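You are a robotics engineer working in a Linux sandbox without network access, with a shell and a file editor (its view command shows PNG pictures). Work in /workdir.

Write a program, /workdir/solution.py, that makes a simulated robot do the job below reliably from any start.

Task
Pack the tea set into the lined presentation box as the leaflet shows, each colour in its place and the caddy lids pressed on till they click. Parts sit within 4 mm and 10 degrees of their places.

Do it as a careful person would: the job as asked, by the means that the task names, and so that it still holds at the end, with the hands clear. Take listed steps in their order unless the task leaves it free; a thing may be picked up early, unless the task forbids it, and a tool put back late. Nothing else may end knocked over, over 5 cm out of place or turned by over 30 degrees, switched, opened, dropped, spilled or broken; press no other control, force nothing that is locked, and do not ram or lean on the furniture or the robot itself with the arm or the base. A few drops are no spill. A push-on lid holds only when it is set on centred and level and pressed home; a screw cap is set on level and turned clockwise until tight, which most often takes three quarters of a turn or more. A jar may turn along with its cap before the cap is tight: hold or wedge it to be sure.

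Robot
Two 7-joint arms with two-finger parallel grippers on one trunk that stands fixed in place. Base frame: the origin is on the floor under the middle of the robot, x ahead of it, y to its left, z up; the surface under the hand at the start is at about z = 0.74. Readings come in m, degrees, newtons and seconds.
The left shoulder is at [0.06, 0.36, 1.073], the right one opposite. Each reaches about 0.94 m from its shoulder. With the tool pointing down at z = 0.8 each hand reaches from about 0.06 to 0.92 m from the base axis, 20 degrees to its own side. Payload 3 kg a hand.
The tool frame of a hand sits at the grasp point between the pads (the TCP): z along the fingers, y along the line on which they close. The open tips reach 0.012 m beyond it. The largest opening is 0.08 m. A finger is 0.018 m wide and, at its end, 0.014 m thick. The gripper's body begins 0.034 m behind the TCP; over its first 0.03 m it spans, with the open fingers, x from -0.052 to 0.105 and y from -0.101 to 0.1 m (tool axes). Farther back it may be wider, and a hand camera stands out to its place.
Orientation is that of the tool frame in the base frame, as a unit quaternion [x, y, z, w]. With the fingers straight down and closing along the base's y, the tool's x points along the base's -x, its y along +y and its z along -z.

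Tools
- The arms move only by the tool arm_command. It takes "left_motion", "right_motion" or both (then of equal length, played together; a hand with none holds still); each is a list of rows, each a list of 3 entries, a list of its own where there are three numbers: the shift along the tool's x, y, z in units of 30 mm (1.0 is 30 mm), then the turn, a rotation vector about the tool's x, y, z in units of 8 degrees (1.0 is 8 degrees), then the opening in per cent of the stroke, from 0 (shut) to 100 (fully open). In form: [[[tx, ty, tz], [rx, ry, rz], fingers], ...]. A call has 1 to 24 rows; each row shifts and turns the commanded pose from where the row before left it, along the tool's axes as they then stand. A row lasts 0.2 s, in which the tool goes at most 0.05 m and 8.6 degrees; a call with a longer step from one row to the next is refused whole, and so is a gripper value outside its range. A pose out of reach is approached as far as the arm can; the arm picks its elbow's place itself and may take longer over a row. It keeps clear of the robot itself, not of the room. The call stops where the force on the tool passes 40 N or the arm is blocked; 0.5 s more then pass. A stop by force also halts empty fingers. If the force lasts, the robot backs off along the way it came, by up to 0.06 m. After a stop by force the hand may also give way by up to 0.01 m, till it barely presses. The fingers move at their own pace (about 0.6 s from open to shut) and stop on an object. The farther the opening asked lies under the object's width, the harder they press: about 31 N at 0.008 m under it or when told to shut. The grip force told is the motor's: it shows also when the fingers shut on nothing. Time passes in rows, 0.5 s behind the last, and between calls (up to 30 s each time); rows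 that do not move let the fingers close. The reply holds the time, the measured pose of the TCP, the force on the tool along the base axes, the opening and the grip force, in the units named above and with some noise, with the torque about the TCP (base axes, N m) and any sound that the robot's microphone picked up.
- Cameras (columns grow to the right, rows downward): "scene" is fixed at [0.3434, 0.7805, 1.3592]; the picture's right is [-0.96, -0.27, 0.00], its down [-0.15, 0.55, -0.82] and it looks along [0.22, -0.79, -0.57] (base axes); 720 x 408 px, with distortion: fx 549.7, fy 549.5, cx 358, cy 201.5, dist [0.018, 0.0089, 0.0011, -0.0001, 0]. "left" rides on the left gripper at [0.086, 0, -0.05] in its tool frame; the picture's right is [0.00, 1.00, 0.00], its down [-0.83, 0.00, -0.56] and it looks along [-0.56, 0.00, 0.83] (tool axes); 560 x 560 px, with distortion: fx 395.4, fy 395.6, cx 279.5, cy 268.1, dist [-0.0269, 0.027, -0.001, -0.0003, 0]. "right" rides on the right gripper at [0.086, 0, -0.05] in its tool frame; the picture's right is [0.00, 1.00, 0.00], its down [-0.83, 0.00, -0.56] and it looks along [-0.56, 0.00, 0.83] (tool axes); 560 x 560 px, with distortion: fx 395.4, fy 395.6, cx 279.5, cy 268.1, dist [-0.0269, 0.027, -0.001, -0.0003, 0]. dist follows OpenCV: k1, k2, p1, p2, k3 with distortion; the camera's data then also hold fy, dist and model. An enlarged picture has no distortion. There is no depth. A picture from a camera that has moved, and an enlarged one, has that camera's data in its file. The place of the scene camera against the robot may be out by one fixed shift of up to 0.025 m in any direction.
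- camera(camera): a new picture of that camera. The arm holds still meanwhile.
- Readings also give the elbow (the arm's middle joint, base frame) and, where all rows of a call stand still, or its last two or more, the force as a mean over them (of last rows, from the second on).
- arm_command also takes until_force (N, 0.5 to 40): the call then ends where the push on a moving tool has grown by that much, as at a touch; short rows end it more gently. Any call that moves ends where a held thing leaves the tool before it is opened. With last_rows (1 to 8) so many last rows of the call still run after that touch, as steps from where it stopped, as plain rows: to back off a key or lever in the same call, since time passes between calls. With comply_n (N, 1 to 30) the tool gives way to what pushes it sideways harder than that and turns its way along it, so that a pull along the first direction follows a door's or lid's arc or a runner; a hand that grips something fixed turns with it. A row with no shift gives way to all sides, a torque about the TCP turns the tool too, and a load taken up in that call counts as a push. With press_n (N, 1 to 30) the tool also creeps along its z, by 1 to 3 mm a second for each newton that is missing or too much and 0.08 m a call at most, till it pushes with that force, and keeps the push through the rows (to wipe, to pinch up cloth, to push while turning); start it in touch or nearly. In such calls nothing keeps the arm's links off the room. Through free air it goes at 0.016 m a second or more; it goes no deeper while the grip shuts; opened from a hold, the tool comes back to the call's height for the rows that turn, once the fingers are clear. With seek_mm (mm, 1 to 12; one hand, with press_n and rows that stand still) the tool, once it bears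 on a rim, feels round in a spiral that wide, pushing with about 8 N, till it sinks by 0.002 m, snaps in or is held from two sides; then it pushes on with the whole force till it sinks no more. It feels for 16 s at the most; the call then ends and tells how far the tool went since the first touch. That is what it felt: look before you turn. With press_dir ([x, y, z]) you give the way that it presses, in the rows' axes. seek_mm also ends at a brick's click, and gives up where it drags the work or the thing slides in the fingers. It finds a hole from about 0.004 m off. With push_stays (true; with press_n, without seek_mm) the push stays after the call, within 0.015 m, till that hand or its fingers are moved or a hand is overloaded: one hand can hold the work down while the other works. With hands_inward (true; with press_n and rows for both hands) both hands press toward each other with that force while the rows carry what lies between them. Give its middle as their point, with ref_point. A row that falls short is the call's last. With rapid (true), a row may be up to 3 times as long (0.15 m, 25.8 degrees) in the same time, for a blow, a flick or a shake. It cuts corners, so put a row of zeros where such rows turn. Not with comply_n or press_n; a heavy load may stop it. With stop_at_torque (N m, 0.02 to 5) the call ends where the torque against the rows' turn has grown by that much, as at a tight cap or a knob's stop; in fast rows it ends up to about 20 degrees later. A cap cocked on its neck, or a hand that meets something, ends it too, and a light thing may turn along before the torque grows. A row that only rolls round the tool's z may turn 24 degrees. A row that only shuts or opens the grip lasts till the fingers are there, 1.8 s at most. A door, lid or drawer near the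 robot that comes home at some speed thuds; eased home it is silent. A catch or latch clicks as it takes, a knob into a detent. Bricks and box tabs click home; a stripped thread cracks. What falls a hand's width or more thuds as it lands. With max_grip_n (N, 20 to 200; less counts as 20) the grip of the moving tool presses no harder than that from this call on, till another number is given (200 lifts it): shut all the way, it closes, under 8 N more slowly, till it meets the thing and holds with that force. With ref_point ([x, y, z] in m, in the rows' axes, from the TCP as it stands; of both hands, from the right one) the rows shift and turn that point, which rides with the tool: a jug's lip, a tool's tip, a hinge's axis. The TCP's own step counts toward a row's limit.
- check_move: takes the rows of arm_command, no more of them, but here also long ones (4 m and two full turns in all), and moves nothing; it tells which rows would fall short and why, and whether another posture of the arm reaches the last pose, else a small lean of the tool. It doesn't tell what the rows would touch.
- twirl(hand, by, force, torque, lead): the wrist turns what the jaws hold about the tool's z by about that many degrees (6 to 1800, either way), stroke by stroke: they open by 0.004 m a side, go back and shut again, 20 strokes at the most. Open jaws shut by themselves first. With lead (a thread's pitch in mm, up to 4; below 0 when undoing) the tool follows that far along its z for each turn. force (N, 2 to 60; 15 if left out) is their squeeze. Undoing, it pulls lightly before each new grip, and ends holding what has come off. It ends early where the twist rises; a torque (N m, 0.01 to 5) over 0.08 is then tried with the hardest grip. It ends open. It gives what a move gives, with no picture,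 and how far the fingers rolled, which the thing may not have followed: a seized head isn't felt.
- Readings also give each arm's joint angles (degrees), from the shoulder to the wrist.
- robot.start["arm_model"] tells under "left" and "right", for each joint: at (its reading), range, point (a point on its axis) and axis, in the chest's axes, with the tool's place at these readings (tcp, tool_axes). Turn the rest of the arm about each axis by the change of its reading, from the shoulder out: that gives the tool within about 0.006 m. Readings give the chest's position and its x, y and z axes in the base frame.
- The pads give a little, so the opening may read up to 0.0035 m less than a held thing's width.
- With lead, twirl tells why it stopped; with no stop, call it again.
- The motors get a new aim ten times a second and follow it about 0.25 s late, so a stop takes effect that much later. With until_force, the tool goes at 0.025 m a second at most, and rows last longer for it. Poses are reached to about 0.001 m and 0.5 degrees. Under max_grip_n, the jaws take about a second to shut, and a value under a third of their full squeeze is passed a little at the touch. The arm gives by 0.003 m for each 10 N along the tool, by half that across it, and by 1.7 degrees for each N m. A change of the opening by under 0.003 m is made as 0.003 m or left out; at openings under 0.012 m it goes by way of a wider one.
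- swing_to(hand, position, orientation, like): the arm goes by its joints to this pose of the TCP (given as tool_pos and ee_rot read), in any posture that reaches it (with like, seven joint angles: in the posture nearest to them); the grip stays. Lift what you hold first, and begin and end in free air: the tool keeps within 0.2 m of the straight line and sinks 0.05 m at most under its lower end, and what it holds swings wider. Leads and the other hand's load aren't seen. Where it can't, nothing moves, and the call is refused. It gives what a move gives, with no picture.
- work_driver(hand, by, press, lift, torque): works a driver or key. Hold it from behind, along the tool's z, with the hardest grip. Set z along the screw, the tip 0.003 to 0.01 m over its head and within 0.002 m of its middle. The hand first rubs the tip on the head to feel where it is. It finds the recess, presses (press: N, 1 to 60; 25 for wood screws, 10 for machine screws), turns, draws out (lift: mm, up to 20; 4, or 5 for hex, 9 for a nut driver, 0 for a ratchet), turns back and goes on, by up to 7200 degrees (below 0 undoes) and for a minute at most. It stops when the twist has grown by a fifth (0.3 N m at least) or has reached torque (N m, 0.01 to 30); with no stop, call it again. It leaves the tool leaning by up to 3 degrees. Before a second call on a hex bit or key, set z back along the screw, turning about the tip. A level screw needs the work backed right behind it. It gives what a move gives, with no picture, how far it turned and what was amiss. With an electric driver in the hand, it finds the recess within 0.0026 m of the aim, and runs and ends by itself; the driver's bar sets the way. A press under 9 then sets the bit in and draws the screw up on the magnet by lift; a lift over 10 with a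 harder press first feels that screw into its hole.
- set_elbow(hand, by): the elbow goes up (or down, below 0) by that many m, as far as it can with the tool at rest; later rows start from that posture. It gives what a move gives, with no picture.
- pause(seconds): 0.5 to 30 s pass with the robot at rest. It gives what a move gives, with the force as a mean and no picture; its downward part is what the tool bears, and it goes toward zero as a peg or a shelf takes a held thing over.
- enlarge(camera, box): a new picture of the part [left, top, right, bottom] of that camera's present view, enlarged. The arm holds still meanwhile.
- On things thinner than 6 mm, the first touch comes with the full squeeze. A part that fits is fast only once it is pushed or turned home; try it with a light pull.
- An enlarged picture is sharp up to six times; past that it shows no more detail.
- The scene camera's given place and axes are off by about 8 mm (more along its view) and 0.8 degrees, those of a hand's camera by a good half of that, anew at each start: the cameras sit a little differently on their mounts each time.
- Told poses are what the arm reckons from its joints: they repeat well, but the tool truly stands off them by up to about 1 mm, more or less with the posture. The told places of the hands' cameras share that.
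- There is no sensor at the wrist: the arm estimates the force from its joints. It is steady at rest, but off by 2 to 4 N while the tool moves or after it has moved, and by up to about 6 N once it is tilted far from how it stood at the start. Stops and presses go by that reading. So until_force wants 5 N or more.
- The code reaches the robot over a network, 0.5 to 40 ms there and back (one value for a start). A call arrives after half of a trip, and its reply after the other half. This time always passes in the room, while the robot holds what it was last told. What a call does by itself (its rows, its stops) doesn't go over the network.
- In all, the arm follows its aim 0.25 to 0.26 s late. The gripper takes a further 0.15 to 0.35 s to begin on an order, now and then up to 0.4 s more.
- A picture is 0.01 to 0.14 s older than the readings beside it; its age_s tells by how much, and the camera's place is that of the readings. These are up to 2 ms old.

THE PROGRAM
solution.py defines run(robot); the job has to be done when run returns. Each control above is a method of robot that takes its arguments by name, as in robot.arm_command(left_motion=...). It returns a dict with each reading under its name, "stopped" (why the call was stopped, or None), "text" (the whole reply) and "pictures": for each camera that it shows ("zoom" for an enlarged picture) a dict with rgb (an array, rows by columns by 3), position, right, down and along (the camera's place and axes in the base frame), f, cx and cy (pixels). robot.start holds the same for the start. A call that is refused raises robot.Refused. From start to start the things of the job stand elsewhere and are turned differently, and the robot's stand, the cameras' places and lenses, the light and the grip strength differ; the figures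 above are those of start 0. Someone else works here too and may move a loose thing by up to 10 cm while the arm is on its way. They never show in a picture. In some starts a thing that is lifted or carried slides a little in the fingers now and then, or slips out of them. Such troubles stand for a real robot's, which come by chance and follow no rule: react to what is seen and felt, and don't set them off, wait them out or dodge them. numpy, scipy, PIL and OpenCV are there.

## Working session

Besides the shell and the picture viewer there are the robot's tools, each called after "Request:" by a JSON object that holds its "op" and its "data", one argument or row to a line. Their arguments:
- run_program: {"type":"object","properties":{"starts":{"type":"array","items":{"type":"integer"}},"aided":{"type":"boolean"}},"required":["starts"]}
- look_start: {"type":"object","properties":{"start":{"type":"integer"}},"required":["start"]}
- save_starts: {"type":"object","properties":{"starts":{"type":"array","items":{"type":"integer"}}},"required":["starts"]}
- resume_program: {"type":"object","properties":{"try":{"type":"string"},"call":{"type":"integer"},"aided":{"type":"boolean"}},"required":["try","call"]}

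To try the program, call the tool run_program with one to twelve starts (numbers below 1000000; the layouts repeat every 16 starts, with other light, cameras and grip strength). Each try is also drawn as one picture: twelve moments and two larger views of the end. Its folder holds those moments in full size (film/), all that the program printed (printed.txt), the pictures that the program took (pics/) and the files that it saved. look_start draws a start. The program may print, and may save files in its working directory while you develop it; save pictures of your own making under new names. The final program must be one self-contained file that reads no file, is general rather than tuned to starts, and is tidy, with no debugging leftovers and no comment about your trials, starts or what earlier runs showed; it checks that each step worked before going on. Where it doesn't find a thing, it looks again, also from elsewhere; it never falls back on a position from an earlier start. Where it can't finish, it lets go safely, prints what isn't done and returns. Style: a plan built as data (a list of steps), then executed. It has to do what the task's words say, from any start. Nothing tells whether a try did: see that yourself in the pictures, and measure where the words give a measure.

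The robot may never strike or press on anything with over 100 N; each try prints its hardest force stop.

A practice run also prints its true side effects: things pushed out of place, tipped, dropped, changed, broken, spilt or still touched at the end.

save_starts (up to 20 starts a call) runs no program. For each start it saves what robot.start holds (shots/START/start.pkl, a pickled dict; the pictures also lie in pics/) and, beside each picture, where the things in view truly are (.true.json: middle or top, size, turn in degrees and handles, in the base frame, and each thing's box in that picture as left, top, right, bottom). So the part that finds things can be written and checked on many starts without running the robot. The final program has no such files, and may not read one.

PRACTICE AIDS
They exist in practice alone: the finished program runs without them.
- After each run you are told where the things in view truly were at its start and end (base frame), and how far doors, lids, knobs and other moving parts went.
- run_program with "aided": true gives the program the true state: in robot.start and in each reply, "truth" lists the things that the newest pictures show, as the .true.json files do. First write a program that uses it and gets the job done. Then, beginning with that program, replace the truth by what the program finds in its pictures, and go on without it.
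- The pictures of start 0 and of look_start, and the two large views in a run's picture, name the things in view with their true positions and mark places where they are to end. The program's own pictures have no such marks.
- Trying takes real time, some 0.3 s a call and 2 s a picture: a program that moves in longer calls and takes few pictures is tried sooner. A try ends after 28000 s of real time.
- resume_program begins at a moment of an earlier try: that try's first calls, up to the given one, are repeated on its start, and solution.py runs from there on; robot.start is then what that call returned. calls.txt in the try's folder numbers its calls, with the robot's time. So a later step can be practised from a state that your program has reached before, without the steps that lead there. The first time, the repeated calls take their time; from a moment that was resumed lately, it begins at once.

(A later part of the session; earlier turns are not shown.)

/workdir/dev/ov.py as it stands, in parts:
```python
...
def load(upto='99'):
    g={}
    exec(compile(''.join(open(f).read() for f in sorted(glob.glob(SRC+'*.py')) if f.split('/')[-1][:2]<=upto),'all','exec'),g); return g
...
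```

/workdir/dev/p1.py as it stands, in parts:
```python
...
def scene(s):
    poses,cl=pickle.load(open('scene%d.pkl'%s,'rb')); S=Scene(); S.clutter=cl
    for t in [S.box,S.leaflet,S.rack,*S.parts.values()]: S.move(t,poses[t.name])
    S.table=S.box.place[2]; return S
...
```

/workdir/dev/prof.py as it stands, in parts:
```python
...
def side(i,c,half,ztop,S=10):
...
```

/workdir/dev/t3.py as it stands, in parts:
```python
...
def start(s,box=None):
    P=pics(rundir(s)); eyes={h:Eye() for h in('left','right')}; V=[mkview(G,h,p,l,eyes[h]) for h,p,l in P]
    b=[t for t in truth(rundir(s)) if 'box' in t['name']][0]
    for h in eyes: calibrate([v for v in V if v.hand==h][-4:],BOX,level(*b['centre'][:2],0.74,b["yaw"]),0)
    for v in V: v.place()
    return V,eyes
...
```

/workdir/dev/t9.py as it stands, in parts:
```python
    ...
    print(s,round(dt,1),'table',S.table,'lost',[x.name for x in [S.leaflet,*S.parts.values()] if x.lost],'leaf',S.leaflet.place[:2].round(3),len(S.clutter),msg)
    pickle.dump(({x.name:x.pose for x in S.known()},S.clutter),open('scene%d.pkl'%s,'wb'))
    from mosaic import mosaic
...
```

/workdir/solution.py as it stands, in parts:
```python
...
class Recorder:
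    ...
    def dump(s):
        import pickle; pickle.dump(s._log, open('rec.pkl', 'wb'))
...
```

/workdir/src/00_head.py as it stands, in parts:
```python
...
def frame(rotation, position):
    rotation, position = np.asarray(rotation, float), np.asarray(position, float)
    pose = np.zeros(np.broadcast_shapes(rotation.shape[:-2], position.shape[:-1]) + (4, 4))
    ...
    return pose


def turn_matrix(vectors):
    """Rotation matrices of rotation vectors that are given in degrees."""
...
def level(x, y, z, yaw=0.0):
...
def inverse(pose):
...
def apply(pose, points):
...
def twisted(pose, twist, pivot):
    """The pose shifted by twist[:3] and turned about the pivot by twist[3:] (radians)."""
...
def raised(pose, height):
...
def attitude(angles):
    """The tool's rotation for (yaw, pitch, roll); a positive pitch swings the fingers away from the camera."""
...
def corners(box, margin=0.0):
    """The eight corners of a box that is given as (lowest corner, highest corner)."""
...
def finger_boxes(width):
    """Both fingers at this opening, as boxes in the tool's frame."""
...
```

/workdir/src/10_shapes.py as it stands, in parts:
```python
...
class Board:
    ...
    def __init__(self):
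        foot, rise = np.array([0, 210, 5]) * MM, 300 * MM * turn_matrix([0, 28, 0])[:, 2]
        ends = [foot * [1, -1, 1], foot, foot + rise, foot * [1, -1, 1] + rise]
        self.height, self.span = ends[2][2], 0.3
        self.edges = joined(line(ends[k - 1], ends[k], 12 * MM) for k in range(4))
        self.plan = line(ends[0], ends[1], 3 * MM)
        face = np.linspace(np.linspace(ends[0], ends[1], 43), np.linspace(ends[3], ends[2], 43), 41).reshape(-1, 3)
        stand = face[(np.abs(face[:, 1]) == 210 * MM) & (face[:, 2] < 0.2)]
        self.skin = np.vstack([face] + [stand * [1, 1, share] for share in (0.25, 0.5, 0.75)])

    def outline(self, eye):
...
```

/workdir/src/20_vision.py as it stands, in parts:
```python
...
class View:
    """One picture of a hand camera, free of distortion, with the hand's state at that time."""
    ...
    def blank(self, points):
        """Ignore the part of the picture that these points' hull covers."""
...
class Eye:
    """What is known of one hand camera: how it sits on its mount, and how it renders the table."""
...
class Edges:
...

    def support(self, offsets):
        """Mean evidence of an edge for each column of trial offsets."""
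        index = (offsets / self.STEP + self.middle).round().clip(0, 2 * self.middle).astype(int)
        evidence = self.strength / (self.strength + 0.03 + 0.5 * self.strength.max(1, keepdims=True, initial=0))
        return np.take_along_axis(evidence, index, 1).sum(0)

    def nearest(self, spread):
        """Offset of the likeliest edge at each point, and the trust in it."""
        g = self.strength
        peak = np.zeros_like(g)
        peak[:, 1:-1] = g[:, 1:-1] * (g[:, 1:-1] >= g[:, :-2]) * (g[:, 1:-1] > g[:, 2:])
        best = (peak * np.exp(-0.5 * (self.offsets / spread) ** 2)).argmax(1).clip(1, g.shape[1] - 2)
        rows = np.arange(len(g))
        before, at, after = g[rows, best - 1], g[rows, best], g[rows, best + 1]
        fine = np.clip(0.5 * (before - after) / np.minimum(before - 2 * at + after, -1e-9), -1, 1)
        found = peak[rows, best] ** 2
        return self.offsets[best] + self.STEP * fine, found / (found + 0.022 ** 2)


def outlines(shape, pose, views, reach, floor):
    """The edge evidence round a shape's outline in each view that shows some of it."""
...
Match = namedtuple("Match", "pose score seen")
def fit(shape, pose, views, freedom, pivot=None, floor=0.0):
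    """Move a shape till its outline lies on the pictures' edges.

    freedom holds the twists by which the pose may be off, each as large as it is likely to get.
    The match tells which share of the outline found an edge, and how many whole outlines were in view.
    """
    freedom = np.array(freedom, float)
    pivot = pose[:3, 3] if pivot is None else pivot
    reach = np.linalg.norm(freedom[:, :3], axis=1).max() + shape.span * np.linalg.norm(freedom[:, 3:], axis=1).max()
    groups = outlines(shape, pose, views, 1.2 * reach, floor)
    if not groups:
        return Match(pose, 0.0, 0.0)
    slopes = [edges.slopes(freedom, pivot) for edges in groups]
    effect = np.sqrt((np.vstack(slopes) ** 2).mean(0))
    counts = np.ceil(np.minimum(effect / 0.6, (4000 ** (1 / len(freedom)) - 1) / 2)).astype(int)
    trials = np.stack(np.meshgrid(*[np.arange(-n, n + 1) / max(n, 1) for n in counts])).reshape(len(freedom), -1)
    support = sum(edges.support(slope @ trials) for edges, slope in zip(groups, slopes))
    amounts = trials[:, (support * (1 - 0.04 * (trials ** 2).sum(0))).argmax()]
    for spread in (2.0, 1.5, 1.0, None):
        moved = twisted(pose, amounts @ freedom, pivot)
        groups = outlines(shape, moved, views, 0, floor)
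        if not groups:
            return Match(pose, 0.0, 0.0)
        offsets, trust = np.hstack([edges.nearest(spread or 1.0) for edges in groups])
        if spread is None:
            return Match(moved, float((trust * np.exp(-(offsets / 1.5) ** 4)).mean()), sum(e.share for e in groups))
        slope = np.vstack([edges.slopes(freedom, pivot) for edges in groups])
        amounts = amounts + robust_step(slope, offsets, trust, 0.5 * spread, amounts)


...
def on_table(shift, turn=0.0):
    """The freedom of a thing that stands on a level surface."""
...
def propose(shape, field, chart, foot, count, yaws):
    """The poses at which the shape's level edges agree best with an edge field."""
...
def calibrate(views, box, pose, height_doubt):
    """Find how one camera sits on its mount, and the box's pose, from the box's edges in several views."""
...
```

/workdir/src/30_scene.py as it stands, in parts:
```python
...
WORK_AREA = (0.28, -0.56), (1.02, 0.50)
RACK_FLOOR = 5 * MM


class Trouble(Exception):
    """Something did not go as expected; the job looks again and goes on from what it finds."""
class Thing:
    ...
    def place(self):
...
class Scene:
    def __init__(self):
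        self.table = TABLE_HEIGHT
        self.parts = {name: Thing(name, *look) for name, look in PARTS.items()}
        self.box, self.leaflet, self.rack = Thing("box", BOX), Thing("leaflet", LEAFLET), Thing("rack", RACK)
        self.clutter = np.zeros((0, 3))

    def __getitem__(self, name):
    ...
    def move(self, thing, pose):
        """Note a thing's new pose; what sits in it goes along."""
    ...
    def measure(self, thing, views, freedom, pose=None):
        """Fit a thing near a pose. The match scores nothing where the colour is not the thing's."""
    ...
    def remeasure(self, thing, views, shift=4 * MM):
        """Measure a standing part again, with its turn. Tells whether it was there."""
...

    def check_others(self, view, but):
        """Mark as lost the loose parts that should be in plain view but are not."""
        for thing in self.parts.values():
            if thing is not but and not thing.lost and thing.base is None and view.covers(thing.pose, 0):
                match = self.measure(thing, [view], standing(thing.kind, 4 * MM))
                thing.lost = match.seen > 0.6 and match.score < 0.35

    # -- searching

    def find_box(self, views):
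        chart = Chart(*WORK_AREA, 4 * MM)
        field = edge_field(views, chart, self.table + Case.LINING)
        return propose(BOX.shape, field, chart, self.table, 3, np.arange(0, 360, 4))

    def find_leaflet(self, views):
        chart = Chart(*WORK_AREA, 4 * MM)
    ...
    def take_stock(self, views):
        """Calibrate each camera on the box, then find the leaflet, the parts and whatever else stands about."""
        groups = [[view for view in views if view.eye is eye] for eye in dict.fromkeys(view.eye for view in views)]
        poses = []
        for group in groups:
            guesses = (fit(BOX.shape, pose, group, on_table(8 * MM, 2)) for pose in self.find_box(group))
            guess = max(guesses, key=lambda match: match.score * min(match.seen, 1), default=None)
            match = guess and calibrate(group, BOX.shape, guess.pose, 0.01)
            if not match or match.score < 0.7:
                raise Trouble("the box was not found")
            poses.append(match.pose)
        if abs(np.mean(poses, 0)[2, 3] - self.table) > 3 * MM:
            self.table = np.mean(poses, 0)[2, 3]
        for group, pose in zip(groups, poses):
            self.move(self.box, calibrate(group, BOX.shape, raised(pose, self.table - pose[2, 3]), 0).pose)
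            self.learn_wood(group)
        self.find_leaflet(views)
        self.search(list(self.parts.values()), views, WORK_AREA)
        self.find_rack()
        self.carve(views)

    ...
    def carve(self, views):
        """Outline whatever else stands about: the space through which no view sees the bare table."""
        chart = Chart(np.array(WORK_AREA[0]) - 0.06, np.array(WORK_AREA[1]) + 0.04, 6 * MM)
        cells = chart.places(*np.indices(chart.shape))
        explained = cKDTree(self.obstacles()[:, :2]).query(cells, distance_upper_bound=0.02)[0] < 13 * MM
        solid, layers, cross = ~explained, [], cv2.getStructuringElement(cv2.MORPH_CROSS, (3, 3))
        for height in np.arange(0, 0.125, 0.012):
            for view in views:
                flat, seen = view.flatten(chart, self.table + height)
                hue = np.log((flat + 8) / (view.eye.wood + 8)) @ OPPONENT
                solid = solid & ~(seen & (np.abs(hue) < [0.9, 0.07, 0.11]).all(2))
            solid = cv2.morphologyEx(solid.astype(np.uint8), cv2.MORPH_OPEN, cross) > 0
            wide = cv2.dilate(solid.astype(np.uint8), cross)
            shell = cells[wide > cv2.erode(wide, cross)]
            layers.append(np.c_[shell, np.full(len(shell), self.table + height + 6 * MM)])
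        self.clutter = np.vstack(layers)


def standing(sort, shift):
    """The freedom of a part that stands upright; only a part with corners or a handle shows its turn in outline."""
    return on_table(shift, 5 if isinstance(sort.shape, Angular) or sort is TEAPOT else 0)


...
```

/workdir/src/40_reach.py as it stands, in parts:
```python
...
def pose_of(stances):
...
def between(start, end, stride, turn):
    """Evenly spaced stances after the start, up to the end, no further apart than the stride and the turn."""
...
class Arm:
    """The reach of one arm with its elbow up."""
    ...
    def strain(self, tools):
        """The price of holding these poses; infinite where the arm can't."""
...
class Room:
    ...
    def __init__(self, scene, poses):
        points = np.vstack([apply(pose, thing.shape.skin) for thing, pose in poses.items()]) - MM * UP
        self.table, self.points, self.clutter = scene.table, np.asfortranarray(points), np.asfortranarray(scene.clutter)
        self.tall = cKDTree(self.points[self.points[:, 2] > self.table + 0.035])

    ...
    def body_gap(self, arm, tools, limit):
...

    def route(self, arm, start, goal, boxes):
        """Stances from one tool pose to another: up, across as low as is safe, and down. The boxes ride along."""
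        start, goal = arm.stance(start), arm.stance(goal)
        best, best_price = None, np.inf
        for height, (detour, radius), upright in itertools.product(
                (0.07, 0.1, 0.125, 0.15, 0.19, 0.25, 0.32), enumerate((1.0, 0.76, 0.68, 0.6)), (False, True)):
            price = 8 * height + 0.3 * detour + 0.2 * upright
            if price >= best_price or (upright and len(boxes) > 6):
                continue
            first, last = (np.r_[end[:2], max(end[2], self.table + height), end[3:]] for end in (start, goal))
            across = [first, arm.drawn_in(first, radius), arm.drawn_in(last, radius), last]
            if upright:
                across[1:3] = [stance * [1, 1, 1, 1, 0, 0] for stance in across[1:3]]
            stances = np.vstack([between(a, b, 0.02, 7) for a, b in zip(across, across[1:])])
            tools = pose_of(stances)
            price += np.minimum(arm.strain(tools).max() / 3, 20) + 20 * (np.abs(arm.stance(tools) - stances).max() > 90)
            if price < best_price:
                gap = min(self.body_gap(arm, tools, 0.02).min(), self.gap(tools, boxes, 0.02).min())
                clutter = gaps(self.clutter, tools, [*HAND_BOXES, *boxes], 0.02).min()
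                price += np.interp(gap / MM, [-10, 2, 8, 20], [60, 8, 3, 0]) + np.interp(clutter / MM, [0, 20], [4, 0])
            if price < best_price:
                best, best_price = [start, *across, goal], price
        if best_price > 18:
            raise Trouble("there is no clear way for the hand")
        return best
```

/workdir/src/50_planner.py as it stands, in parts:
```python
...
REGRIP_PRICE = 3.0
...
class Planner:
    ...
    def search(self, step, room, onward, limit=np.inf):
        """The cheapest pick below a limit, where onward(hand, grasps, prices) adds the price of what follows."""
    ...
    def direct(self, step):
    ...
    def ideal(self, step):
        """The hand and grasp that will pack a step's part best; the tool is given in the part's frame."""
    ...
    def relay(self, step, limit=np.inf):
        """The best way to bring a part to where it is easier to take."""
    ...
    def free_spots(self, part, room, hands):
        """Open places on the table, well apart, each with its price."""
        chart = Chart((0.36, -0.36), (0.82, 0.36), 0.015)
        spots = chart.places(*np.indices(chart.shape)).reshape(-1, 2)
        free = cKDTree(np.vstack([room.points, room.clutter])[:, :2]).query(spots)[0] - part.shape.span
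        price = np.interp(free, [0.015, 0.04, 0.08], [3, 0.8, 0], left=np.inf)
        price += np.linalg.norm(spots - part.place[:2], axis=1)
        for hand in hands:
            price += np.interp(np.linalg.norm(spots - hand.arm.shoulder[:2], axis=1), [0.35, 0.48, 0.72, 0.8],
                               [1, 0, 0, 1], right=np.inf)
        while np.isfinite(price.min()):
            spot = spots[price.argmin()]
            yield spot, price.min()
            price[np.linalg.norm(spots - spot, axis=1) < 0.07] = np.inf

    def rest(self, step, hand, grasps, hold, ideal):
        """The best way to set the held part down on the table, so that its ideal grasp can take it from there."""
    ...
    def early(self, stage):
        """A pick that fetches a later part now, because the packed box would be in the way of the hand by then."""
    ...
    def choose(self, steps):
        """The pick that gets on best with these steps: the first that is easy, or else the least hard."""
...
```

View /workdir/dev/a.png

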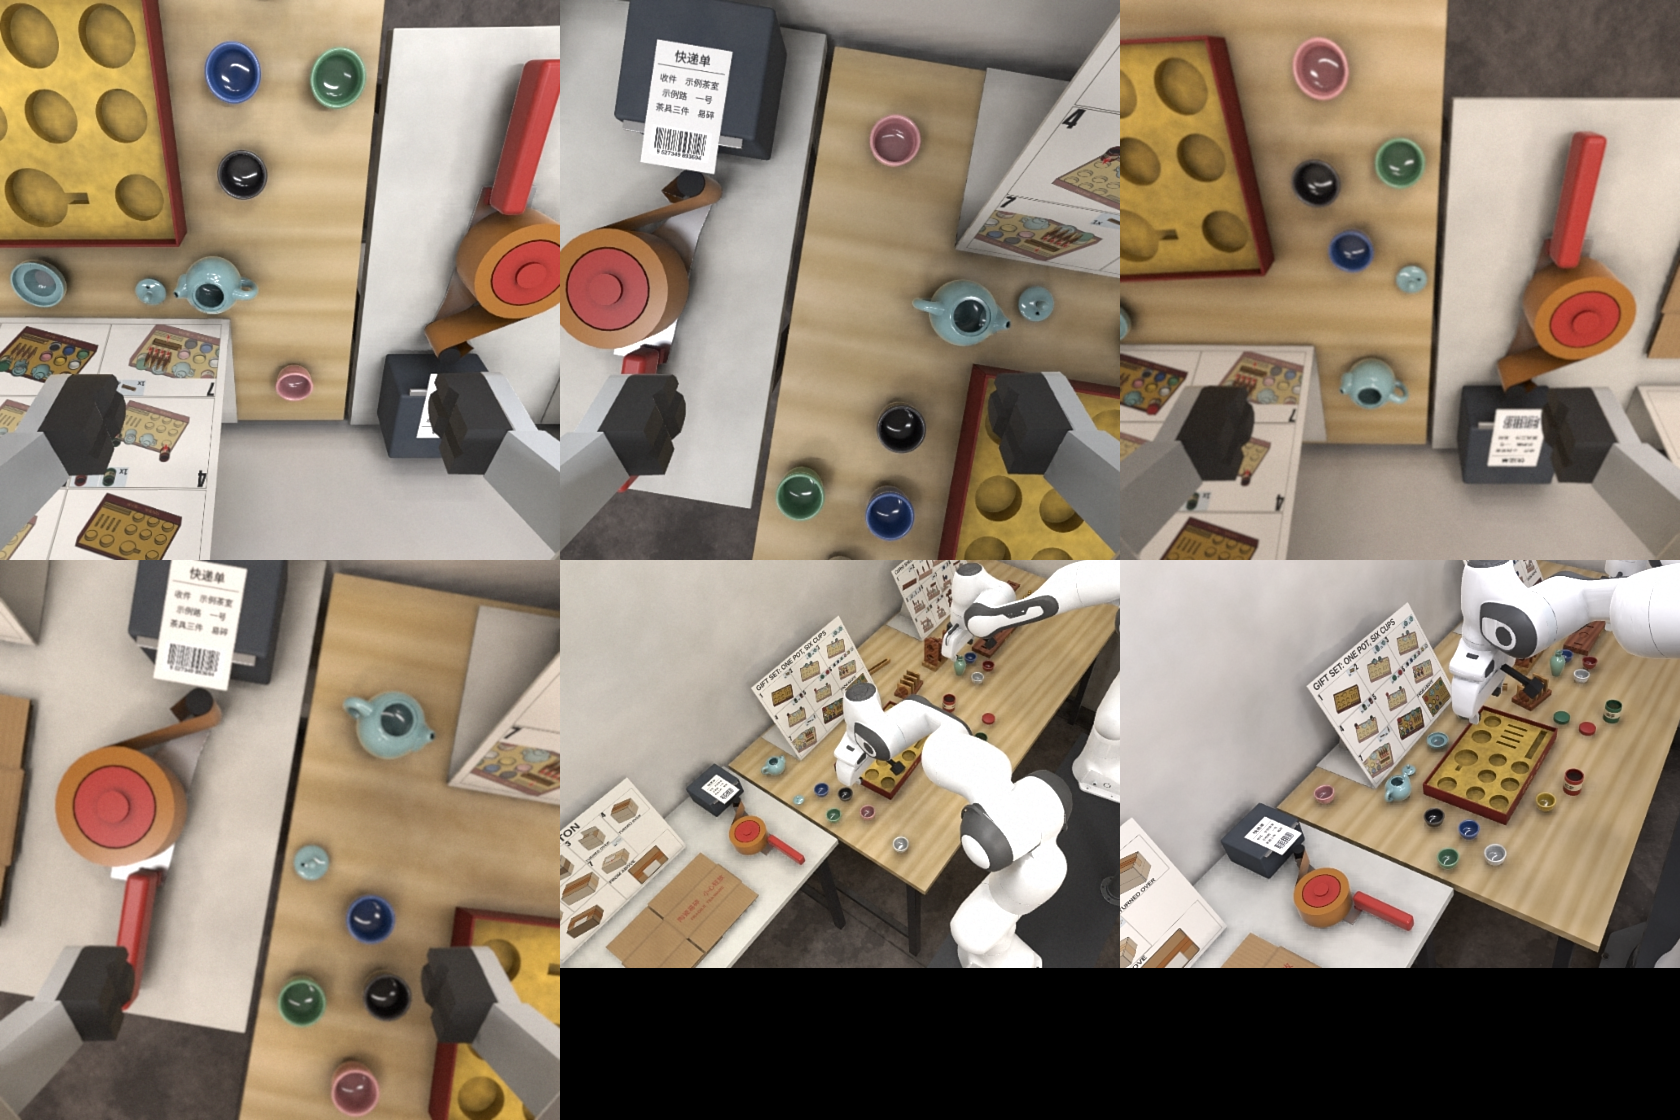

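```bash
cd /workdir
python3 - <<'EOF'
p='/workdir/src/20_vision.py'; s=open(p).read()
a=s.index('    def support('); b=s.index('    def nearest(')
s=s[:a]+'''    def support(self, offsets, blur):
        """Total evidence of an edge for each column of trial offsets, which may be out by the blur."""
        index = (offsets / self.STEP + self.middle).round().clip(0, 2 * self.middle).astype(int)
        evidence = self.strength / (self.strength + 0.03 + 0.5 * self.strength.max(1, keepdims=True, initial=0))
        return np.take_along_axis(gaussian_filter1d(evidence, blur / self.STEP), index, 1).sum(0)

'''+s[b:]
a=s.index('    groups = outlines(shape, pose, views, 1.2 * reach, floor)'); b=s.index('    for spread in (2.0, 1.5, 1.0, None):')
s=s[:a]+'''    amounts, span, blur = np.zeros(len(freedom)), 1.0, np.inf
    while blur > 0.6:
        groups = outlines(shape, twisted(pose, amounts @ freedom, pivot), views, 1.2 * span * reach, floor)
        if not groups:
            return Match(pose, 0.0, 0.0)
        slopes = [edges.slopes(freedom, pivot) for edges in groups]
        effect = span * np.sqrt((np.vstack(slopes) ** 2).mean(0))
        counts = np.ceil(np.clip(effect / 0.6, 1, (3000 ** (1 / len(freedom)) - 1) / 2)).astype(int)
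        steps = np.stack(np.meshgrid(*[np.linspace(-span, span, 2 * n + 1) for n in counts])).reshape(len(freedom), -1)
        blur = np.linalg.norm(effect / counts) / 3.5
        support = sum(edges.support(slope @ steps, blur) for edges, slope in zip(groups, slopes))
        trials = amounts[:, None] + steps
        amounts, span = trials[:, (support * (1 - 0.04 * (trials ** 2).sum(0))).argmax()], span / 2
'''+s[b:]
open(p,'w').write(s)

p='/workdir/src/10_shapes.py'; s=open(p).read()
s=s.replace('''        face = np.linspace(np.linspace(ends[0], ends[1], 43), np.linspace(ends[3], ends[2], 43), 41).reshape(-1, 3)
        stand = face[(np.abs(face[:, 1]) == 210 * MM) & (face[:, 2] < 0.2)]
        self.skin = np.vstack([face] + [stand * [1, 1, share] for share in (0.25, 0.5, 0.75)])
''','''        face = np.linspace(np.linspace(ends[0], ends[1], 61), np.linspace(ends[3], ends[2], 61), 61).reshape(-1, 3)
        self.skin = np.vstack([face, face[np.abs(face[:, 1]) == 210 * MM] * [1, 1, 0] + 5 * MM * UP])
''')
open(p,'w').write(s)

p='/workdir/src/30_scene.py'; s=open(p).read()
a=s.index('    def check_others('); b=s.index('    # -- searching')
s=s[:a]+'''    def measure_box(self, views, shift):
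        """Measure the box again. Tells whether it may still be there."""
        pose = raised(self.box.pose, self.table - self.box.place[2])
        match = self.measure(self.box, views, on_table(shift, 250 * shift) + [RISE], pose)
        if match.score > 0.6 and match.seen > 0.08:
            self.move(self.box, match.pose)
        return match.score > 0.45 or match.seen < 0.15

    def measure_held(self, thing, view, hold):
        """A held part's pose in the tool's frame, or None. It may have slid and swung between the pads."""
        pose, (x, y, z) = view.tool @ hold, view.tool[:3, :3].T
        spin = [np.r_[0, 0, 0, 0.06 * pose[:3, 2]]] if thing.kind is TEAPOT else []
        best = None
        for slide, swing in ((2 * MM, 0.04), (7 * MM, 0.25), (12 * MM, 0.5)):
            freedom = [np.r_[slide * x, 0, 0, 0], np.r_[1.2 * MM * y, 0, 0, 0], np.r_[slide * z, 0, 0, 0],
                       np.r_[0, 0, 0, swing * y]]
            match = fit(thing.shape, pose, [view], freedom + spin, pivot=view.tool[:3, 3])
            if best is None or match.score > best.score + 0.05:
                best = match
            if best.score > 0.85:
                break
        return inverse(view.tool) @ best.pose if best.score > 0.45 else None

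    def measure_packed(self, step, views):
        """How a part sits at its seat; None where the views show too little of it."""
        part = self[step.part]
        match = self.measure(part, views, standing(part.kind, 3 * MM) + [RISE])
        return match if match.seen > 0.15 else None

    def review(self, views, area):
        """Measure again what the views show, and search the area for what is not where it was."""
        if not self.measure_box(views, 6 * MM):
            self.move(self.box, self.find_box(views).pose)
        loose = [thing for thing in self.parts.values() if thing.base is None]
        for thing in loose:
            if not thing.lost and self.measure(thing, views, standing(thing.kind, MM)).seen > 0.7:
                thing.lost = not self.remeasure(thing, views)
        for in_box in (False, True):
            self.search([thing for thing in loose if thing.lost], views, area, in_box)

'''+s[b:]
s=s.replace('''        return propose(BOX.shape, field, chart, self.table, 3, np.arange(0, 360, 4))
''','''        poses = propose(BOX.shape, field, chart, self.table, 3, np.arange(0, 360, 4))
        matches = [fit(BOX.shape, pose, views, on_table(8 * MM, 2)) for pose in poses]
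        best = max(matches, key=lambda match: match.score * min(match.seen, 1), default=None)
        if not best or best.score < 0.2:
            raise Trouble("the box was not found")
        return best
''')
s=s.replace('''            guesses = (fit(BOX.shape, pose, group, on_table(8 * MM, 2)) for pose in self.find_box(group))
            guess = max(guesses, key=lambda match: match.score * min(match.seen, 1), default=None)
            match = guess and calibrate(group, BOX.shape, guess.pose, 0.01)
            if not match or match.score < 0.7:
''','''            match = calibrate(group, BOX.shape, self.find_box(group).pose, 0.01)
            if match.score < 0.7:
''')
s=s.replace('''RACK_FLOOR = 5 * MM
''','''RACK_FLOOR = 5 * MM
RISE = [0, 0, 2 * MM, 0, 0, 0]
''')
s=s.replace('''        self.clutter = np.zeros((0, 3))
''','''        self.clutter = np.zeros((0, 3))     # the rough outline of whatever else stands about
        self.taken = np.zeros((0, 2))       # places that are not bare table
''')
s=s.replace('''            solid = cv2.morphologyEx(solid.astype(np.uint8), cv2.MORPH_OPEN, cross) > 0
''','''            solid = cv2.morphologyEx(solid.astype(np.uint8), cv2.MORPH_OPEN, cross) > 0
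            if not layers:
                self.taken = cells[solid]
                solid = solid & ~verge(solid)
''')
s=s.replace('''def standing(sort, shift):''','''def verge(solid):
    """The strip of a chart just beyond the table's near and left edges, where nothing stands."""
    rows, columns = np.indices(solid.shape)
    near, left = np.argmax(solid.mean(1) < 0.6), solid.shape[1] - np.argmax(solid.mean(0)[::-1] < 0.6)
    return (rows < near + 2) | ((columns >= left - 2) & (columns < left + 6))


def standing(sort, shift):''')
open(p,'w').write(s)

p='/workdir/src/40_reach.py'; s=open(p).read()
s=s.replace('''        points = np.vstack([apply(pose, thing.shape.skin) for thing, pose in poses.items()]) - MM * UP
''','''        points = np.vstack([np.zeros(3)] + [apply(pose, thing.shape.skin) for thing, pose in poses.items()]) - MM * UP
''')
a=s.index('        for height, (detour, radius), upright'); b=s.index('            across = [first')
s=s[:a]+'''        lowest = self.table + 0.06 + np.max(boxes, (0, 1))[2]
        for height, (detour, radius), upright in itertools.product(
                (0, 0.02, 0.04, 0.07, 0.11, 0.16, 0.23), enumerate((1.0, 0.76, 0.68, 0.6)), (False, True)):
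            price = 8 * height + 0.3 * detour + 0.2 * upright
            if price >= best_price or (upright and loaded):
                continue
            first, last = (np.r_[end[:2], max(end[2], lowest + height), end[3:]] for end in (start, goal))
'''+s[b:]
s=s.replace("def route(self, arm, start, goal, boxes):","def route(self, arm, start, goal, boxes, loaded):")
s=s.replace("lowest = self.table + 0.06 + np.max(boxes, (0, 1))[2]","lowest = self.table + 0.06 - (np.vstack([corners(box) for box in boxes]) @ attitude(start[3:])[2]).min()")
open(p,'w').write(s)

p='/workdir/src/50_planner.py'; s=open(p).read()
s=s.replace("cKDTree(np.vstack([room.points, room.clutter])[:, :2])","cKDTree(np.vstack([room.points[:, :2], self.scene.taken]))")
open(p,'w').write(s)
EOF
cat > src/60_hand.py <<'EOF'
# ---------------------------------------------------------------------------
# A hand: its moves, its grip and its camera
# ---------------------------------------------------------------------------

FULL_OPENING = 80 * MM
CAMERA_PLACE, CAMERA_SQUINT = np.array([86, 0, -50]) * MM, 34.2
TOUCH_N = 7

# grasps: the family of grasps that holds the part;  hold: the part's pose in the tool's frame
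Load = namedtuple("Load", "step part grasps hold")


class Hand:
    def __init__(self, robot, name):
        self.robot, self.name, self.eye, self.load = robot, name, Eye(), None
        self.arm = Arm(np.add(robot.start["chest position"], robot.start["arm_model"][name]["point"][0]))
        self.home = pose_of(np.array([0.38, 0.47 * self.arm.side, 1.08, 0, 0, 0]))
        self.opening = FULL_OPENING
        self.read(robot.start)

    def read(self, reply):
        self.tool = frame(Rotation.from_quat(reply[self.name + "_ee_rot"]).as_matrix(), reply[self.name + "_tool_pos"])
        self.width, self.heard = reply[self.name + "_grip_width"], reply.get("heard") or ""

    def near(self, tool, distance, angle):
        change = inverse(self.tool) @ tool
        return (np.linalg.norm(change[:3, 3]) < distance
                and np.degrees(Rotation.from_matrix(change[:3, :3]).magnitude()) < angle)

    def effort(self, tools):
        """A small price for going to each pose, so that of equal choices the nearest one wins."""
        change = self.arm.stance(tools) - self.arm.stance(self.tool)
        way, turn = np.linalg.norm(change[..., :2], axis=-1), np.linalg.norm(change[..., 3:], axis=-1)
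        return way + turn / 500 + 0.4 * ((way > 0.01) | (turn > 4))

    def holding(self):
        return -5 * MM < self.width - self.load.grasps.width < 4 * MM and self.width > 2 * MM

    def boxes(self):
        """The fingers and their load, in the tool's frame."""
        if not self.load:
            return finger_boxes(max(self.width, self.opening))
        skin = apply(self.load.hold, self.load.part.shape.skin)
        return np.vstack([finger_boxes(self.width), [[skin.min(0), skin.max(0)]]])

    def play(self, poses, **options):
        """Go through these poses, a row each. Tells whether the arm was stopped on the way."""
        steps = inverse(np.vstack([[self.tool], poses[:-1]])) @ poses
        turns = np.degrees(Rotation.from_matrix(steps[:, :3, :3]).as_rotvec())
        fingers = float(min(100, 100 * self.opening / FULL_OPENING))
        rows = [[(step[:3, 3] / 0.03).tolist(), (turn / 8).tolist(), fingers] for step, turn in zip(steps, turns)]
        for first in range(0, len(rows), 24):
            try:
                reply = self.robot.arm_command(**{self.name + "_motion": rows[first:first + 24]}, **options)
            except self.robot.Refused as refusal:
                raise Trouble(f"a move was refused: {refusal}") from refusal
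            self.read(reply)
            if self.load and not self.holding():
                raise Trouble(f"the {self.load.part.name} slipped out of the fingers")
            if reply["stopped"]:
                return True
        return False

    def follow(self, stances, stride=0.045):
        """Go through free air by way of these stances, with a short rest at each, and make sure of the arrival."""
        goal = pose_of(stances[-1])
        for _ in range(3):
            way = [self.arm.stance(self.tool)]
            for stance in stances:
                if np.abs((stance - way[-1]) / [MM, MM, MM, 1, 1, 1]).max() > 1:
                    way += [*between(way[-1], stance, stride, 7.2), stance]
            if self.play(pose_of(np.array(way[1:] + way[-1:]))):
                raise Trouble("the hand met something on its way")
            if self.near(goal, 3 * MM, 1.5):
                return
            if not self.near(goal, 0.05, 20):
                break
            stances = stances[-1:]
        raise Trouble("the hand did not get to where it was sent")

    def lift(self, height, stride=0.012):
        self.follow([self.arm.stance(raised(self.tool, height))], stride)

    def slide(self, poses, stride, force=TOUCH_N):
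        """Go gently through these poses till something is felt. Tells whether something was."""
        stances = self.arm.stance(np.array([self.tool, *poses]))
        way = np.vstack([between(a, b, stride, 2) for a, b in zip(stances, stances[1:])])
        return self.play(pose_of(way), until_force=force)

    def lower(self, tool, stride):
        """Get right above a pose and go down to it. Tells whether something was felt on the way."""
        return self.slide([raised(tool, max(0, self.tool[2, 3] - tool[2, 3] - MM)), tool], stride)

    def grip(self, opening):
        self.opening = opening
        self.play(self.tool[None])

    def look(self):
        """A picture, taken once the arm has come to rest."""
        picture = self.robot.camera(camera=self.name)["pictures"][self.name]
        return View(picture, self.eye, self.tool, self.width)

    def viewpoint(self, target, distance, yaw, elevation):
        """The tool pose from which the camera looks down at a target; the yaw counts toward the arm's own side."""
        rotation = attitude([yaw * self.arm.side, 90 - elevation - CAMERA_SQUINT, 0])
        along = turn_matrix([0, -CAMERA_SQUINT, 0])[:, 2]
        return frame(rotation, target - rotation @ (CAMERA_PLACE + distance * along))


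EOF
cat > src/70_job.py <<'EOF'
# ---------------------------------------------------------------------------
# The job
# ---------------------------------------------------------------------------

# Each hand's views of the table: (x, y toward its own side, distance, yaw, elevation)
SURVEY = [(0.45, 0.24, 0.42, 0, 80), (0.78, 0.27, 0.45, 0, 62), (0.76, 0.03, 0.46, -25, 60),
          (0.50, 0.00, 0.40, -70, 75), (0.80, 0.02, 0.40, -185, 88), (0.82, 0.32, 0.40, -170, 88)]
# Views of one place: (yaw, elevation)
GLANCES = [(0, 75), (-75, 75), (-165, 85), (0, 58), (40, 65), (-40, 62), (-120, 80)]

HOVER = 70 * MM         # a part is looked at from this far above its grasp
POISE = 28 * MM         # and, with its seat, from this far above where the two first touch
SEATED = 2.5 * MM       # a part that stops higher than this above its seat has caught on something
CLICK_N = (22, 30)
TRIES = 7


class Job:
    def __init__(self, robot):
        self.hands = [Hand(robot, "left"), Hand(robot, "right")]
        self.scene = Scene()
        self.planner = Planner(self.scene, self.hands)
        self.setbacks = dict.fromkeys(PLAN, 0)

    # -- getting about and looking

    def go(self, hand, tool):
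        room = self.planner.room(hand.load and hand.load.part)
        hand.follow(room.route(hand.arm, hand.tool, tool, hand.boxes(), bool(hand.load)))

    def park(self, hand):
        if not hand.near(hand.home, 0.02, 10):
            self.go(hand, hand.home)

    def travel(self, hand, tool):
        """Take one hand somewhere, with the other out of its way."""
        self.park(self.hands[1 - self.hands.index(hand)])
        self.go(hand, tool)

    def view_from(self, hand, tool):
        self.travel(hand, tool)
        view = hand.look()
        if hand.load:
            view.blank(apply(hand.tool, corners(hand.boxes()[-1], 4 * MM)))
        return view

    def survey(self, shift=0.0):
        views = []
        for hand in self.hands:
            hand.opening = FULL_OPENING
            views += [self.view_from(hand, hand.viewpoint([x + shift, y * hand.arm.side, self.scene.table], *angle))
                      for x, y, *angle in SURVEY]
        return views

    def glance(self, place, count, hand=None):
        """A few views of one place, from different sides."""
        hand = hand or min(self.hands, key=lambda hand: np.linalg.norm(hand.arm.shoulder - place))
        tools = np.array([hand.viewpoint([*place[:2], self.scene.table], 0.33, *angle) for angle in GLANCES])
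        price = hand.arm.strain(tools) + 9 * (self.planner.room().body_gap(hand.arm, tools, 0.03) < 0.02)
        return [self.view_from(hand, tool) for tool in tools[price < 3][:count]]

    def take_stock(self):
        for shift in (0.0, -0.04, 0.02):
            try:
                return self.scene.take_stock(self.survey(shift))
            except Trouble as trouble:
                print(f"{trouble}; looking again")
        raise Trouble("the table could not be made out")

    def find(self, part):
        """Look for a part round where it last was, and failing that, all over the table."""
        if part.pose is not None:
            self.scene.review(self.glance(part.place, 3), (part.place[:2] - 0.17, part.place[:2] + 0.17))
        if part.lost:
            self.scene.review(self.survey(-0.02), WORK_AREA)
        if part.lost:
            raise Trouble(f"the {part.name} was not found")

    # -- taking a part up

    def approach(self, pick):
        """Look at the part from above its grasp and choose the grasp again, till the choice stands."""
        part = self.scene[pick.step.part]
        for _ in range(3):
            hand, hand.opening = pick.hand, pick.opening
            if not self.scene.remeasure(part, [self.view_from(hand, raised(pick.tool, HOVER))]):
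                part.lost = True
                raise Trouble(f"the {part.name} is not where it was")
            again = self.planner.direct(pick.step) if pick.direct else self.planner.relay(pick.step)
            if not again or again.price > pick.price + REGRIP_PRICE:
                break
            pick = again
            if pick.hand is hand and hand.near(raised(pick.tool, HOVER), 15 * MM, 12):
                return pick
        raise Trouble(f"the {part.name} needs another grasp")

    def take(self, pick):
        hand, part = pick.hand, self.scene[pick.step.part]
        if abs(pick.opening - hand.opening) > MM:
            hand.grip(pick.opening)
        if hand.lower(raised(pick.tool, 26 * MM), 5 * MM) or hand.lower(pick.tool, 3 * MM):
            if hand.tool[2, 3] > pick.tool[2, 3] + 2 * MM:
                part.lost = True
                raise Trouble(f"the hand met something above the {part.name}")
        hand.grip(0)
        hand.load = Load(pick.step, part, pick.grasps, inverse(pick.tool) @ part.pose)
        if not hand.holding():
            hand.load, part.lost = None, True
            hand.grip(pick.opening)
            raise Trouble(f"the {part.name} was not gripped")
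        hand.lift(0.03)

    # -- setting it down

    def let_go(self, hand, opening, pose):
        part, hand.load = hand.load.part, None
        self.scene.move(part, pose)
        hand.grip(opening)
        hand.lift(HOVER)

    def set_aside(self, hand):
        """Stand the held part on a free spot of the table."""
        step, part, grasps, hold = hand.load
        for _ in range(4):
            put = self.planner.rest(step, hand, grasps, hold, self.planner.ideal(step))
            if not put:
                break
            tool = put.pose @ inverse(hold)
            self.travel(hand, raised(tool, 0.05))
            if not hand.lower(raised(tool, 14 * MM), 5 * MM):
                hand.lower(raised(tool, -3 * MM), 2.5 * MM)
                return self.let_go(hand, put.opening, put.pose)
            self.scene.taken = np.vstack([self.scene.taken, put.pose[:2, 3]])
            hand.lift(0.04)
        raise Trouble(f"there is no room to set the {part.name} down")

    def sight_seat(self, hand):
        """Measure the held part and what it goes into, both in one picture."""
        step, part, _, hold = hand.load
        view, base = hand.look(), self.scene[step.base]
        hold = self.scene.measure_held(part, view, hold)
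        if hold is None:
            return False
        hand.load = hand.load._replace(hold=hold)
        view.blank(apply(hand.tool @ hold, part.shape.skin * 1.04))
        if base is self.scene.box:
            found = self.scene.measure_box([view], 2 * MM) or self.scene.measure_box([view], 10 * MM)
        else:
            match = self.scene.measure(base, [view], standing(base.kind, 3 * MM) + [RISE])
            found = match.score > 0.5
            if found:
                self.scene.move(base, match.pose)
        if not found:
            self.scene.review(self.glance(self.scene.box.place, 2, hand), WORK_AREA)
        return True

    def insert(self, hand, put):
        """Lower the held part into its seat, and press it home if it clicks. Tells whether it went in."""
        step, seat = hand.load.step, put.pose @ inverse(hand.load.hold)
        if hand.lower(raised(seat, (step.entry + 6) * MM), 5 * MM):
            return False
        hand.lower(raised(seat, put.drop or -2.5 * MM), 2 * MM)
        if hand.tool[2, 3] - seat[2, 3] > SEATED + max(put.drop, 1.5 * MM * step.click):
            return False
        for force in CLICK_N if step.click else ():
            hand.slide([raised(hand.tool, -force * 0.5 * MM)], MM, force)
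            if "snap" in hand.heard or "click" in hand.heard:
                return True
        return not step.click

    def pack(self, hand):
        step, part, grasps, _ = hand.load

        def poise():
            put = self.planner.seat(step, hand, grasps, hand.load.hold)
            return put, put and raised(put.pose, step.entry * MM + POISE) @ inverse(hand.load.hold)

        for _ in range(4):
            put, above = poise()
            if not put:
                break
            self.travel(hand, above)
            if not self.sight_seat(hand):
                break
            put, above = poise()
            if put and hand.near(above, 8 * MM, 5):
                if self.insert(hand, put):
                    self.let_go(hand, put.opening, put.pose)
                    part.base = self.scene[step.base]
                    return self.confirm(step, [hand.look()])
                hand.lift(above[2, 3] - hand.tool[2, 3])
        self.set_aside(hand)
        raise Trouble(f"the {part.name} did not go in")

    def confirm(self, step, views):
        """Make sure that a packed part sits at its seat."""
        part, match = self.scene[step.part], self.scene.measure_packed(step, views)
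        if match and (match.score < 0.4 or np.linalg.norm(match.pose[:3, 3] - self.scene.seat(step)[:3, 3]) > 3.5 * MM):
            part.base, part.lost = None, True
            raise Trouble(f"the {part.name} does not sit right")
        if match:
            self.scene.move(part, match.pose)

    # -- working through the plan

    def recover(self):
        """After a setback: free the hands and raise them clear of the things."""
        for hand in self.hands:
            if hand.load and not hand.holding():
                part, pose, hand.load = hand.load.part, hand.tool @ hand.load.hold, None
                part.pose, part.lost = level(*pose[:2, 3], self.scene.table), True
            if hand.tool[2, 3] < self.scene.table + 0.11:
                hand.lift(self.scene.table + 0.12 - hand.tool[2, 3])
            if hand.load:
                self.set_aside(hand)

    def due(self, stage):
        """The steps of a stage that are not done, can be done, and have not been given up."""
        return [step for step in PLAN if step.stage == stage and self.scene[step.part].base is None
                and (step.base == "box" or self.scene[step.base].base) and self.setbacks[step] < TRIES]

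    def work(self, stage):
        looked_ahead = False
        while steps := self.due(stage):
            step = steps[0]
            try:
                self.recover()
                if self.scene[step.part].lost:
                    self.find(self.scene[step.part])
                pick = None if looked_ahead else self.planner.early(stage)
                looked_ahead = not pick
                pick = pick or self.planner.choose([step for step in steps if not self.scene[step.part].lost])
                if not pick:
                    self.setbacks[step] += TRIES // 2
                    self.scene[step.part].lost = True
                    raise Trouble(f"there is no way to take the {step.part}")
                step = pick.step if pick.step in steps else step
                pick = self.approach(pick)
                self.take(pick)
                if pick.direct:
                    self.pack(pick.hand)
                else:
                    self.setbacks[step] += 0.5
                    self.set_aside(pick.hand)
            except Trouble as trouble:
                print(trouble)
                self.setbacks[step] += 1

    def inspect(self):
        """Look the box over. Tells whether all that was packed still sits right."""
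        self.recover()
        views, fine = self.glance(self.scene.box.place, 3), True
        self.scene.review(views, WORK_AREA)
        for step in PLAN:
            if self.scene[step.part].base:
                try:
                    self.confirm(step, views)
                except Trouble as trouble:
                    print(trouble)
                    fine = False
        return fine

    def execute(self):
        self.take_stock()
        for _ in range(3):
            for stage in sorted({step.stage for step in PLAN}):
                self.work(stage)
            if self.inspect():
                break

    def withdraw(self):
        self.recover()
        for hand in self.hands:
            hand.opening = FULL_OPENING
            self.park(hand)


def run(robot):
    job = Job(robot)
    for task in (job.execute, job.withdraw):
        try:
            task()
        except Trouble as trouble:
            print(trouble)
    left = [step.part for step in PLAN if job.scene[step.part].base is None]
    print("Not packed: " + ", ".join(left) if left else "The tea set is packed.")
EOF
cat > dev/debug.py <<'EOF'


# ======== dev only ========
import pickle, time, traceback, functools
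_log = open('log.txt', 'w', buffering=1); _state = {'t': 0, 'n': 0, 'pic': 0}; _snaps = []
def L(*a): print('%4d %6.1f' % (_state['n'], _state['t']), *a, file=_log)
def _r(v, k=1): return np.round(np.asarray(v, float), k).tolist()
def _d(a, b):
    d = inverse(a) @ b
    return 'd%s r%s' % (_r(d[:3, 3] * 1e3), _r(np.degrees(Rotation.from_matrix(d[:3, :3]).as_rotvec())))
class Recorder:
    def __init__(s, robot):
        s._r = robot; s.start = robot.start; s.Refused = robot.Refused; s._log = [('start', {}, s._slim(robot.start))]
    def _slim(s, r):
        r = dict(r)
        if r.get('pictures'): r['pictures'] = {c: {k: v for k, v in p.items() if k != 'rgb'} for c, p in r['pictures'].items()}
        return r
    def __getattr__(s, name):
        def f(**kw):
            _state['n'] += 1
            try: r = getattr(s._r, name)(**kw)
            except s.Refused as e:
                s._log.append((name, kw, {'refused': str(e)})); L('REFUSED', e); raise
            s._log.append((name, kw, s._slim(r))); _state['t'] = r.get('t', _state['t']); _state['last'] = r
            if r.get('pictures'): _state['pic'] += 1
            extra = [l for l in r['text'].split('\n') if not l.startswith(('left_', 'right_', 'chest', 't:', 'taken', 'stops so far')) and 'allow a turn' not in l and 'as much as was asked' not in l]
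            if extra: L('   TEXT', ' | '.join(extra)[:400])
            return r
        return f
def _wrap(owner, name, after):
    f = getattr(owner, name) if owner else globals()[name]
    def g(*a, **k):
        t = time.process_time(); r = f(*a, **k); after(r, time.process_time() - t, *a, **k); return r
    setattr(owner, name, g) if owner else globals().__setitem__(name, g)
def _pick(tag):
    def after(p, dt, s, *a):
        if p: L(tag, p.step.part, p.hand.name, 'direct' if p.direct else 'RELAY', 'price %.1f' % p.price, _r(p.tool[:3, 3], 3), _r(p.hand.arm.stance(p.tool)[3:], 0), 'open %.1f' % (p.opening * 1e3), 'rough' * p.grasps.rough, '%.1fs' % dt)
    return after
_wrap(Planner, 'choose', _pick('== CHOOSE')); _wrap(Planner, 'early', _pick('== EARLY')); _wrap(Job, 'approach', _pick('  final'))
_wrap(Planner, 'seat', lambda p, dt, *a: L('  seat', p and 'price %.1f open %.1f drop %.1f' % (p.price, p.opening * 1e3, p.drop * 1e3)))
def _played(r, dt, h, poses, **k):
    R = _state['last']
    L('    %s %s n%d' % (h.name[0], 'feel' if k else 'move', len(poses)), 'STOP' * r, 'z %.1f' % ((h.tool[2, 3] - .74) * 1e3), 'err', _r((h.tool[:3, 3] - poses[-1][:3, 3]) * 1e3), '%.1fdeg' % np.degrees(Rotation.from_matrix((inverse(h.tool) @ poses[-1])[:3, :3]).magnitude()),
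      'w %.1f' % (h.width * 1e3), 'F', R[h.name + '_ft_force'], 'q', _r(R[h.name + '_joint angles'], 0) if len(poses) > 8 and not k else '')
_wrap(Hand, 'play', _played)
def _looked(v, dt, h): v.index = _state['pic']; v.call = _state['n']; v.hand = h.name
_wrap(Hand, 'look', _looked)
_fit = fit
def fit(shape, pose, views, freedom, pivot=None, floor=0.0):
    m = _fit(shape, pose, views, freedom, pivot, floor)
    if _state.get('verbose'):
        name = next((k for k, v in globals().items() if isinstance(v, Kind) and v.shape is shape), '?')
        L('      fit', name, 'pic', [v.call for v in views][:3], 'score %.2f seen %.2f' % (m.score, m.seen), _d(pose, m.pose) if pivot is None else 'held ' + _d(frame(views[0].tool[:3, :3], pivot), m.pose @ inverse(pose) @ frame(views[0].tool[:3, :3], pivot)))
        _snaps.append(dict(name=name, pose=pose, out=m.pose, score=m.score, seen=m.seen, freedom=np.array(freedom, float), pivot=pivot, floor=floor, views=[(v.index, v.call, v.hand, v.tool, v.width, v.eye.mount, v.eye.wood, np.packbits(v.open) if len(views) == 1 else None) for v in views]))
    return m
def _verbose(owner, name):
    f = getattr(owner, name)
    def g(*a, **k):
        was = _state.get('verbose'); _state['verbose'] = True
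        try: return f(*a, **k)
        finally: _state['verbose'] = was
    setattr(owner, name, g)
for _n in ('remeasure', 'measure_box', 'measure_held', 'measure_packed'): _verbose(Scene, _n)
_verbose(Job, 'sight_seat')
def _stock(r, dt, s, *a):
    L('STOCK %.0fs' % dt, 'table', s.table, 'lost', [t.name for t in [s.leaflet, *s.parts.values()] if t.lost], 'box', _r(s.box.place, 4))
_wrap(Scene, 'take_stock', _stock); _wrap(Scene, 'review', _stock)
_init = Trouble.__init__
def _tinit(s, *a): _init(s, *a); L('!! TROUBLE', *a)
Trouble.__init__ = _tinit
_run = run
def run(robot):
    r = Recorder(robot); t = time.time()
    try: _run(r)
    except Exception: L(traceback.format_exc()); raise
    finally:
        L('END real %.0f cpu %.0f' % (time.time() - t, time.process_time())); pickle.dump(r._log, open('rec.pkl', 'wb')); pickle.dump(_snaps, open('fits.pkl', 'wb'))
EOF
cat > dev/build.sh <<'EOF'
#!/bin/bash
cd /workdir; cat src/*.py > solution.py; [ "$1" = debug ] && cat dev/debug.py >> solution.py; python3 -m py_compile solution.py && wc -l solution.py
EOF
chmod +x dev/build.sh; dev/build.sh debug
cd dev; sed -i 's/pickle.dump(({x.name:x.pose for x in S.known()},S.clutter)/pickle.dump(({x.name:x.pose for x in S.known()},S.clutter,S.taken)/' t9.py; export OMP_NUM_THREADS=1 OPENBLAS_NUM_THREADS=1; (python3 t9.py 0 1 2 3 4 5 6 7 > o1.txt 2>&1 & python3 t9.py 8 9 10 11 12 13 14 15 > o2.txt 2>&1; wait); cat o1.txt o2.txt
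```

```text
1776 solution.py
0 17.0 table 0.74 lost [] leaf [0.892 0.05 ] 5853 []
1 15.3 table 0.74 lost [] leaf [0.892 0.05 ] 5741 ['pot lid 0.2mm 4deg']
2 14.7 table 0.74 lost [] leaf [0.892 0.05 ] 5603 ['pot lid 1.3mm -8deg', 'strainer 2.1mm 0deg']
3 14.6 table 0.74 lost [] leaf [ 0.892 -0.051] 5338 ['pitcher 0.7mm 4deg']
4 11.6 table 0.74 lost [] leaf [0.902 0.05 ] 5776 []
5 13.8 table 0.74 lost [] leaf [ 0.844 -0.011] 7000 []
6 11.7 table 0.74 lost [] leaf [ 0.893 -0.05 ] 5446 ['coaster 1 2.3mm 0deg']
7 12.1 table 0.74 lost [] leaf [ 0.848 -0.12 ] 6400 ['red caddy 2.3mm 0deg', 'coaster 3 2.2mm -1deg']
8 16.9 table 0.74 lost [] leaf [ 0.848 -0.015] 6528 ['pot lid 0.8mm 4deg']
9 15.1 table 0.74 lost [] leaf [0.848 0.112] 6658 ['pink cup 2.4mm 0deg', 'green cup 2.3mm 0deg', 'black cup 2.3mm 0deg', 'teapot 2.3mm -1deg', 'pot lid 1.5mm 9deg']
10 13.4 table 0.74 lost [] leaf [0.842 0.   ] 6461 ['pitcher 1.0mm -4deg']
11 13.6 table 0.74 lost [] leaf [ 0.892 -0.051] 5324 ['pot lid 1.0mm 7deg']
12 12.4 table 0.74 lost [] leaf [ 0.851 -0.001] 6781 []
13 13.6 table 0.74 lost [] leaf [0.842 0.001] 6428 ['pot lid 0.5mm -4deg']
14 12.3 table 0.74 lost [] leaf [ 0.841 -0.049] 6088 ['pot lid 1.5mm -4deg']
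15 12.2 table 0.74 lost [] leaf [ 0.841 -0.049] 6598 ['pitcher 1.3mm 168deg']
```

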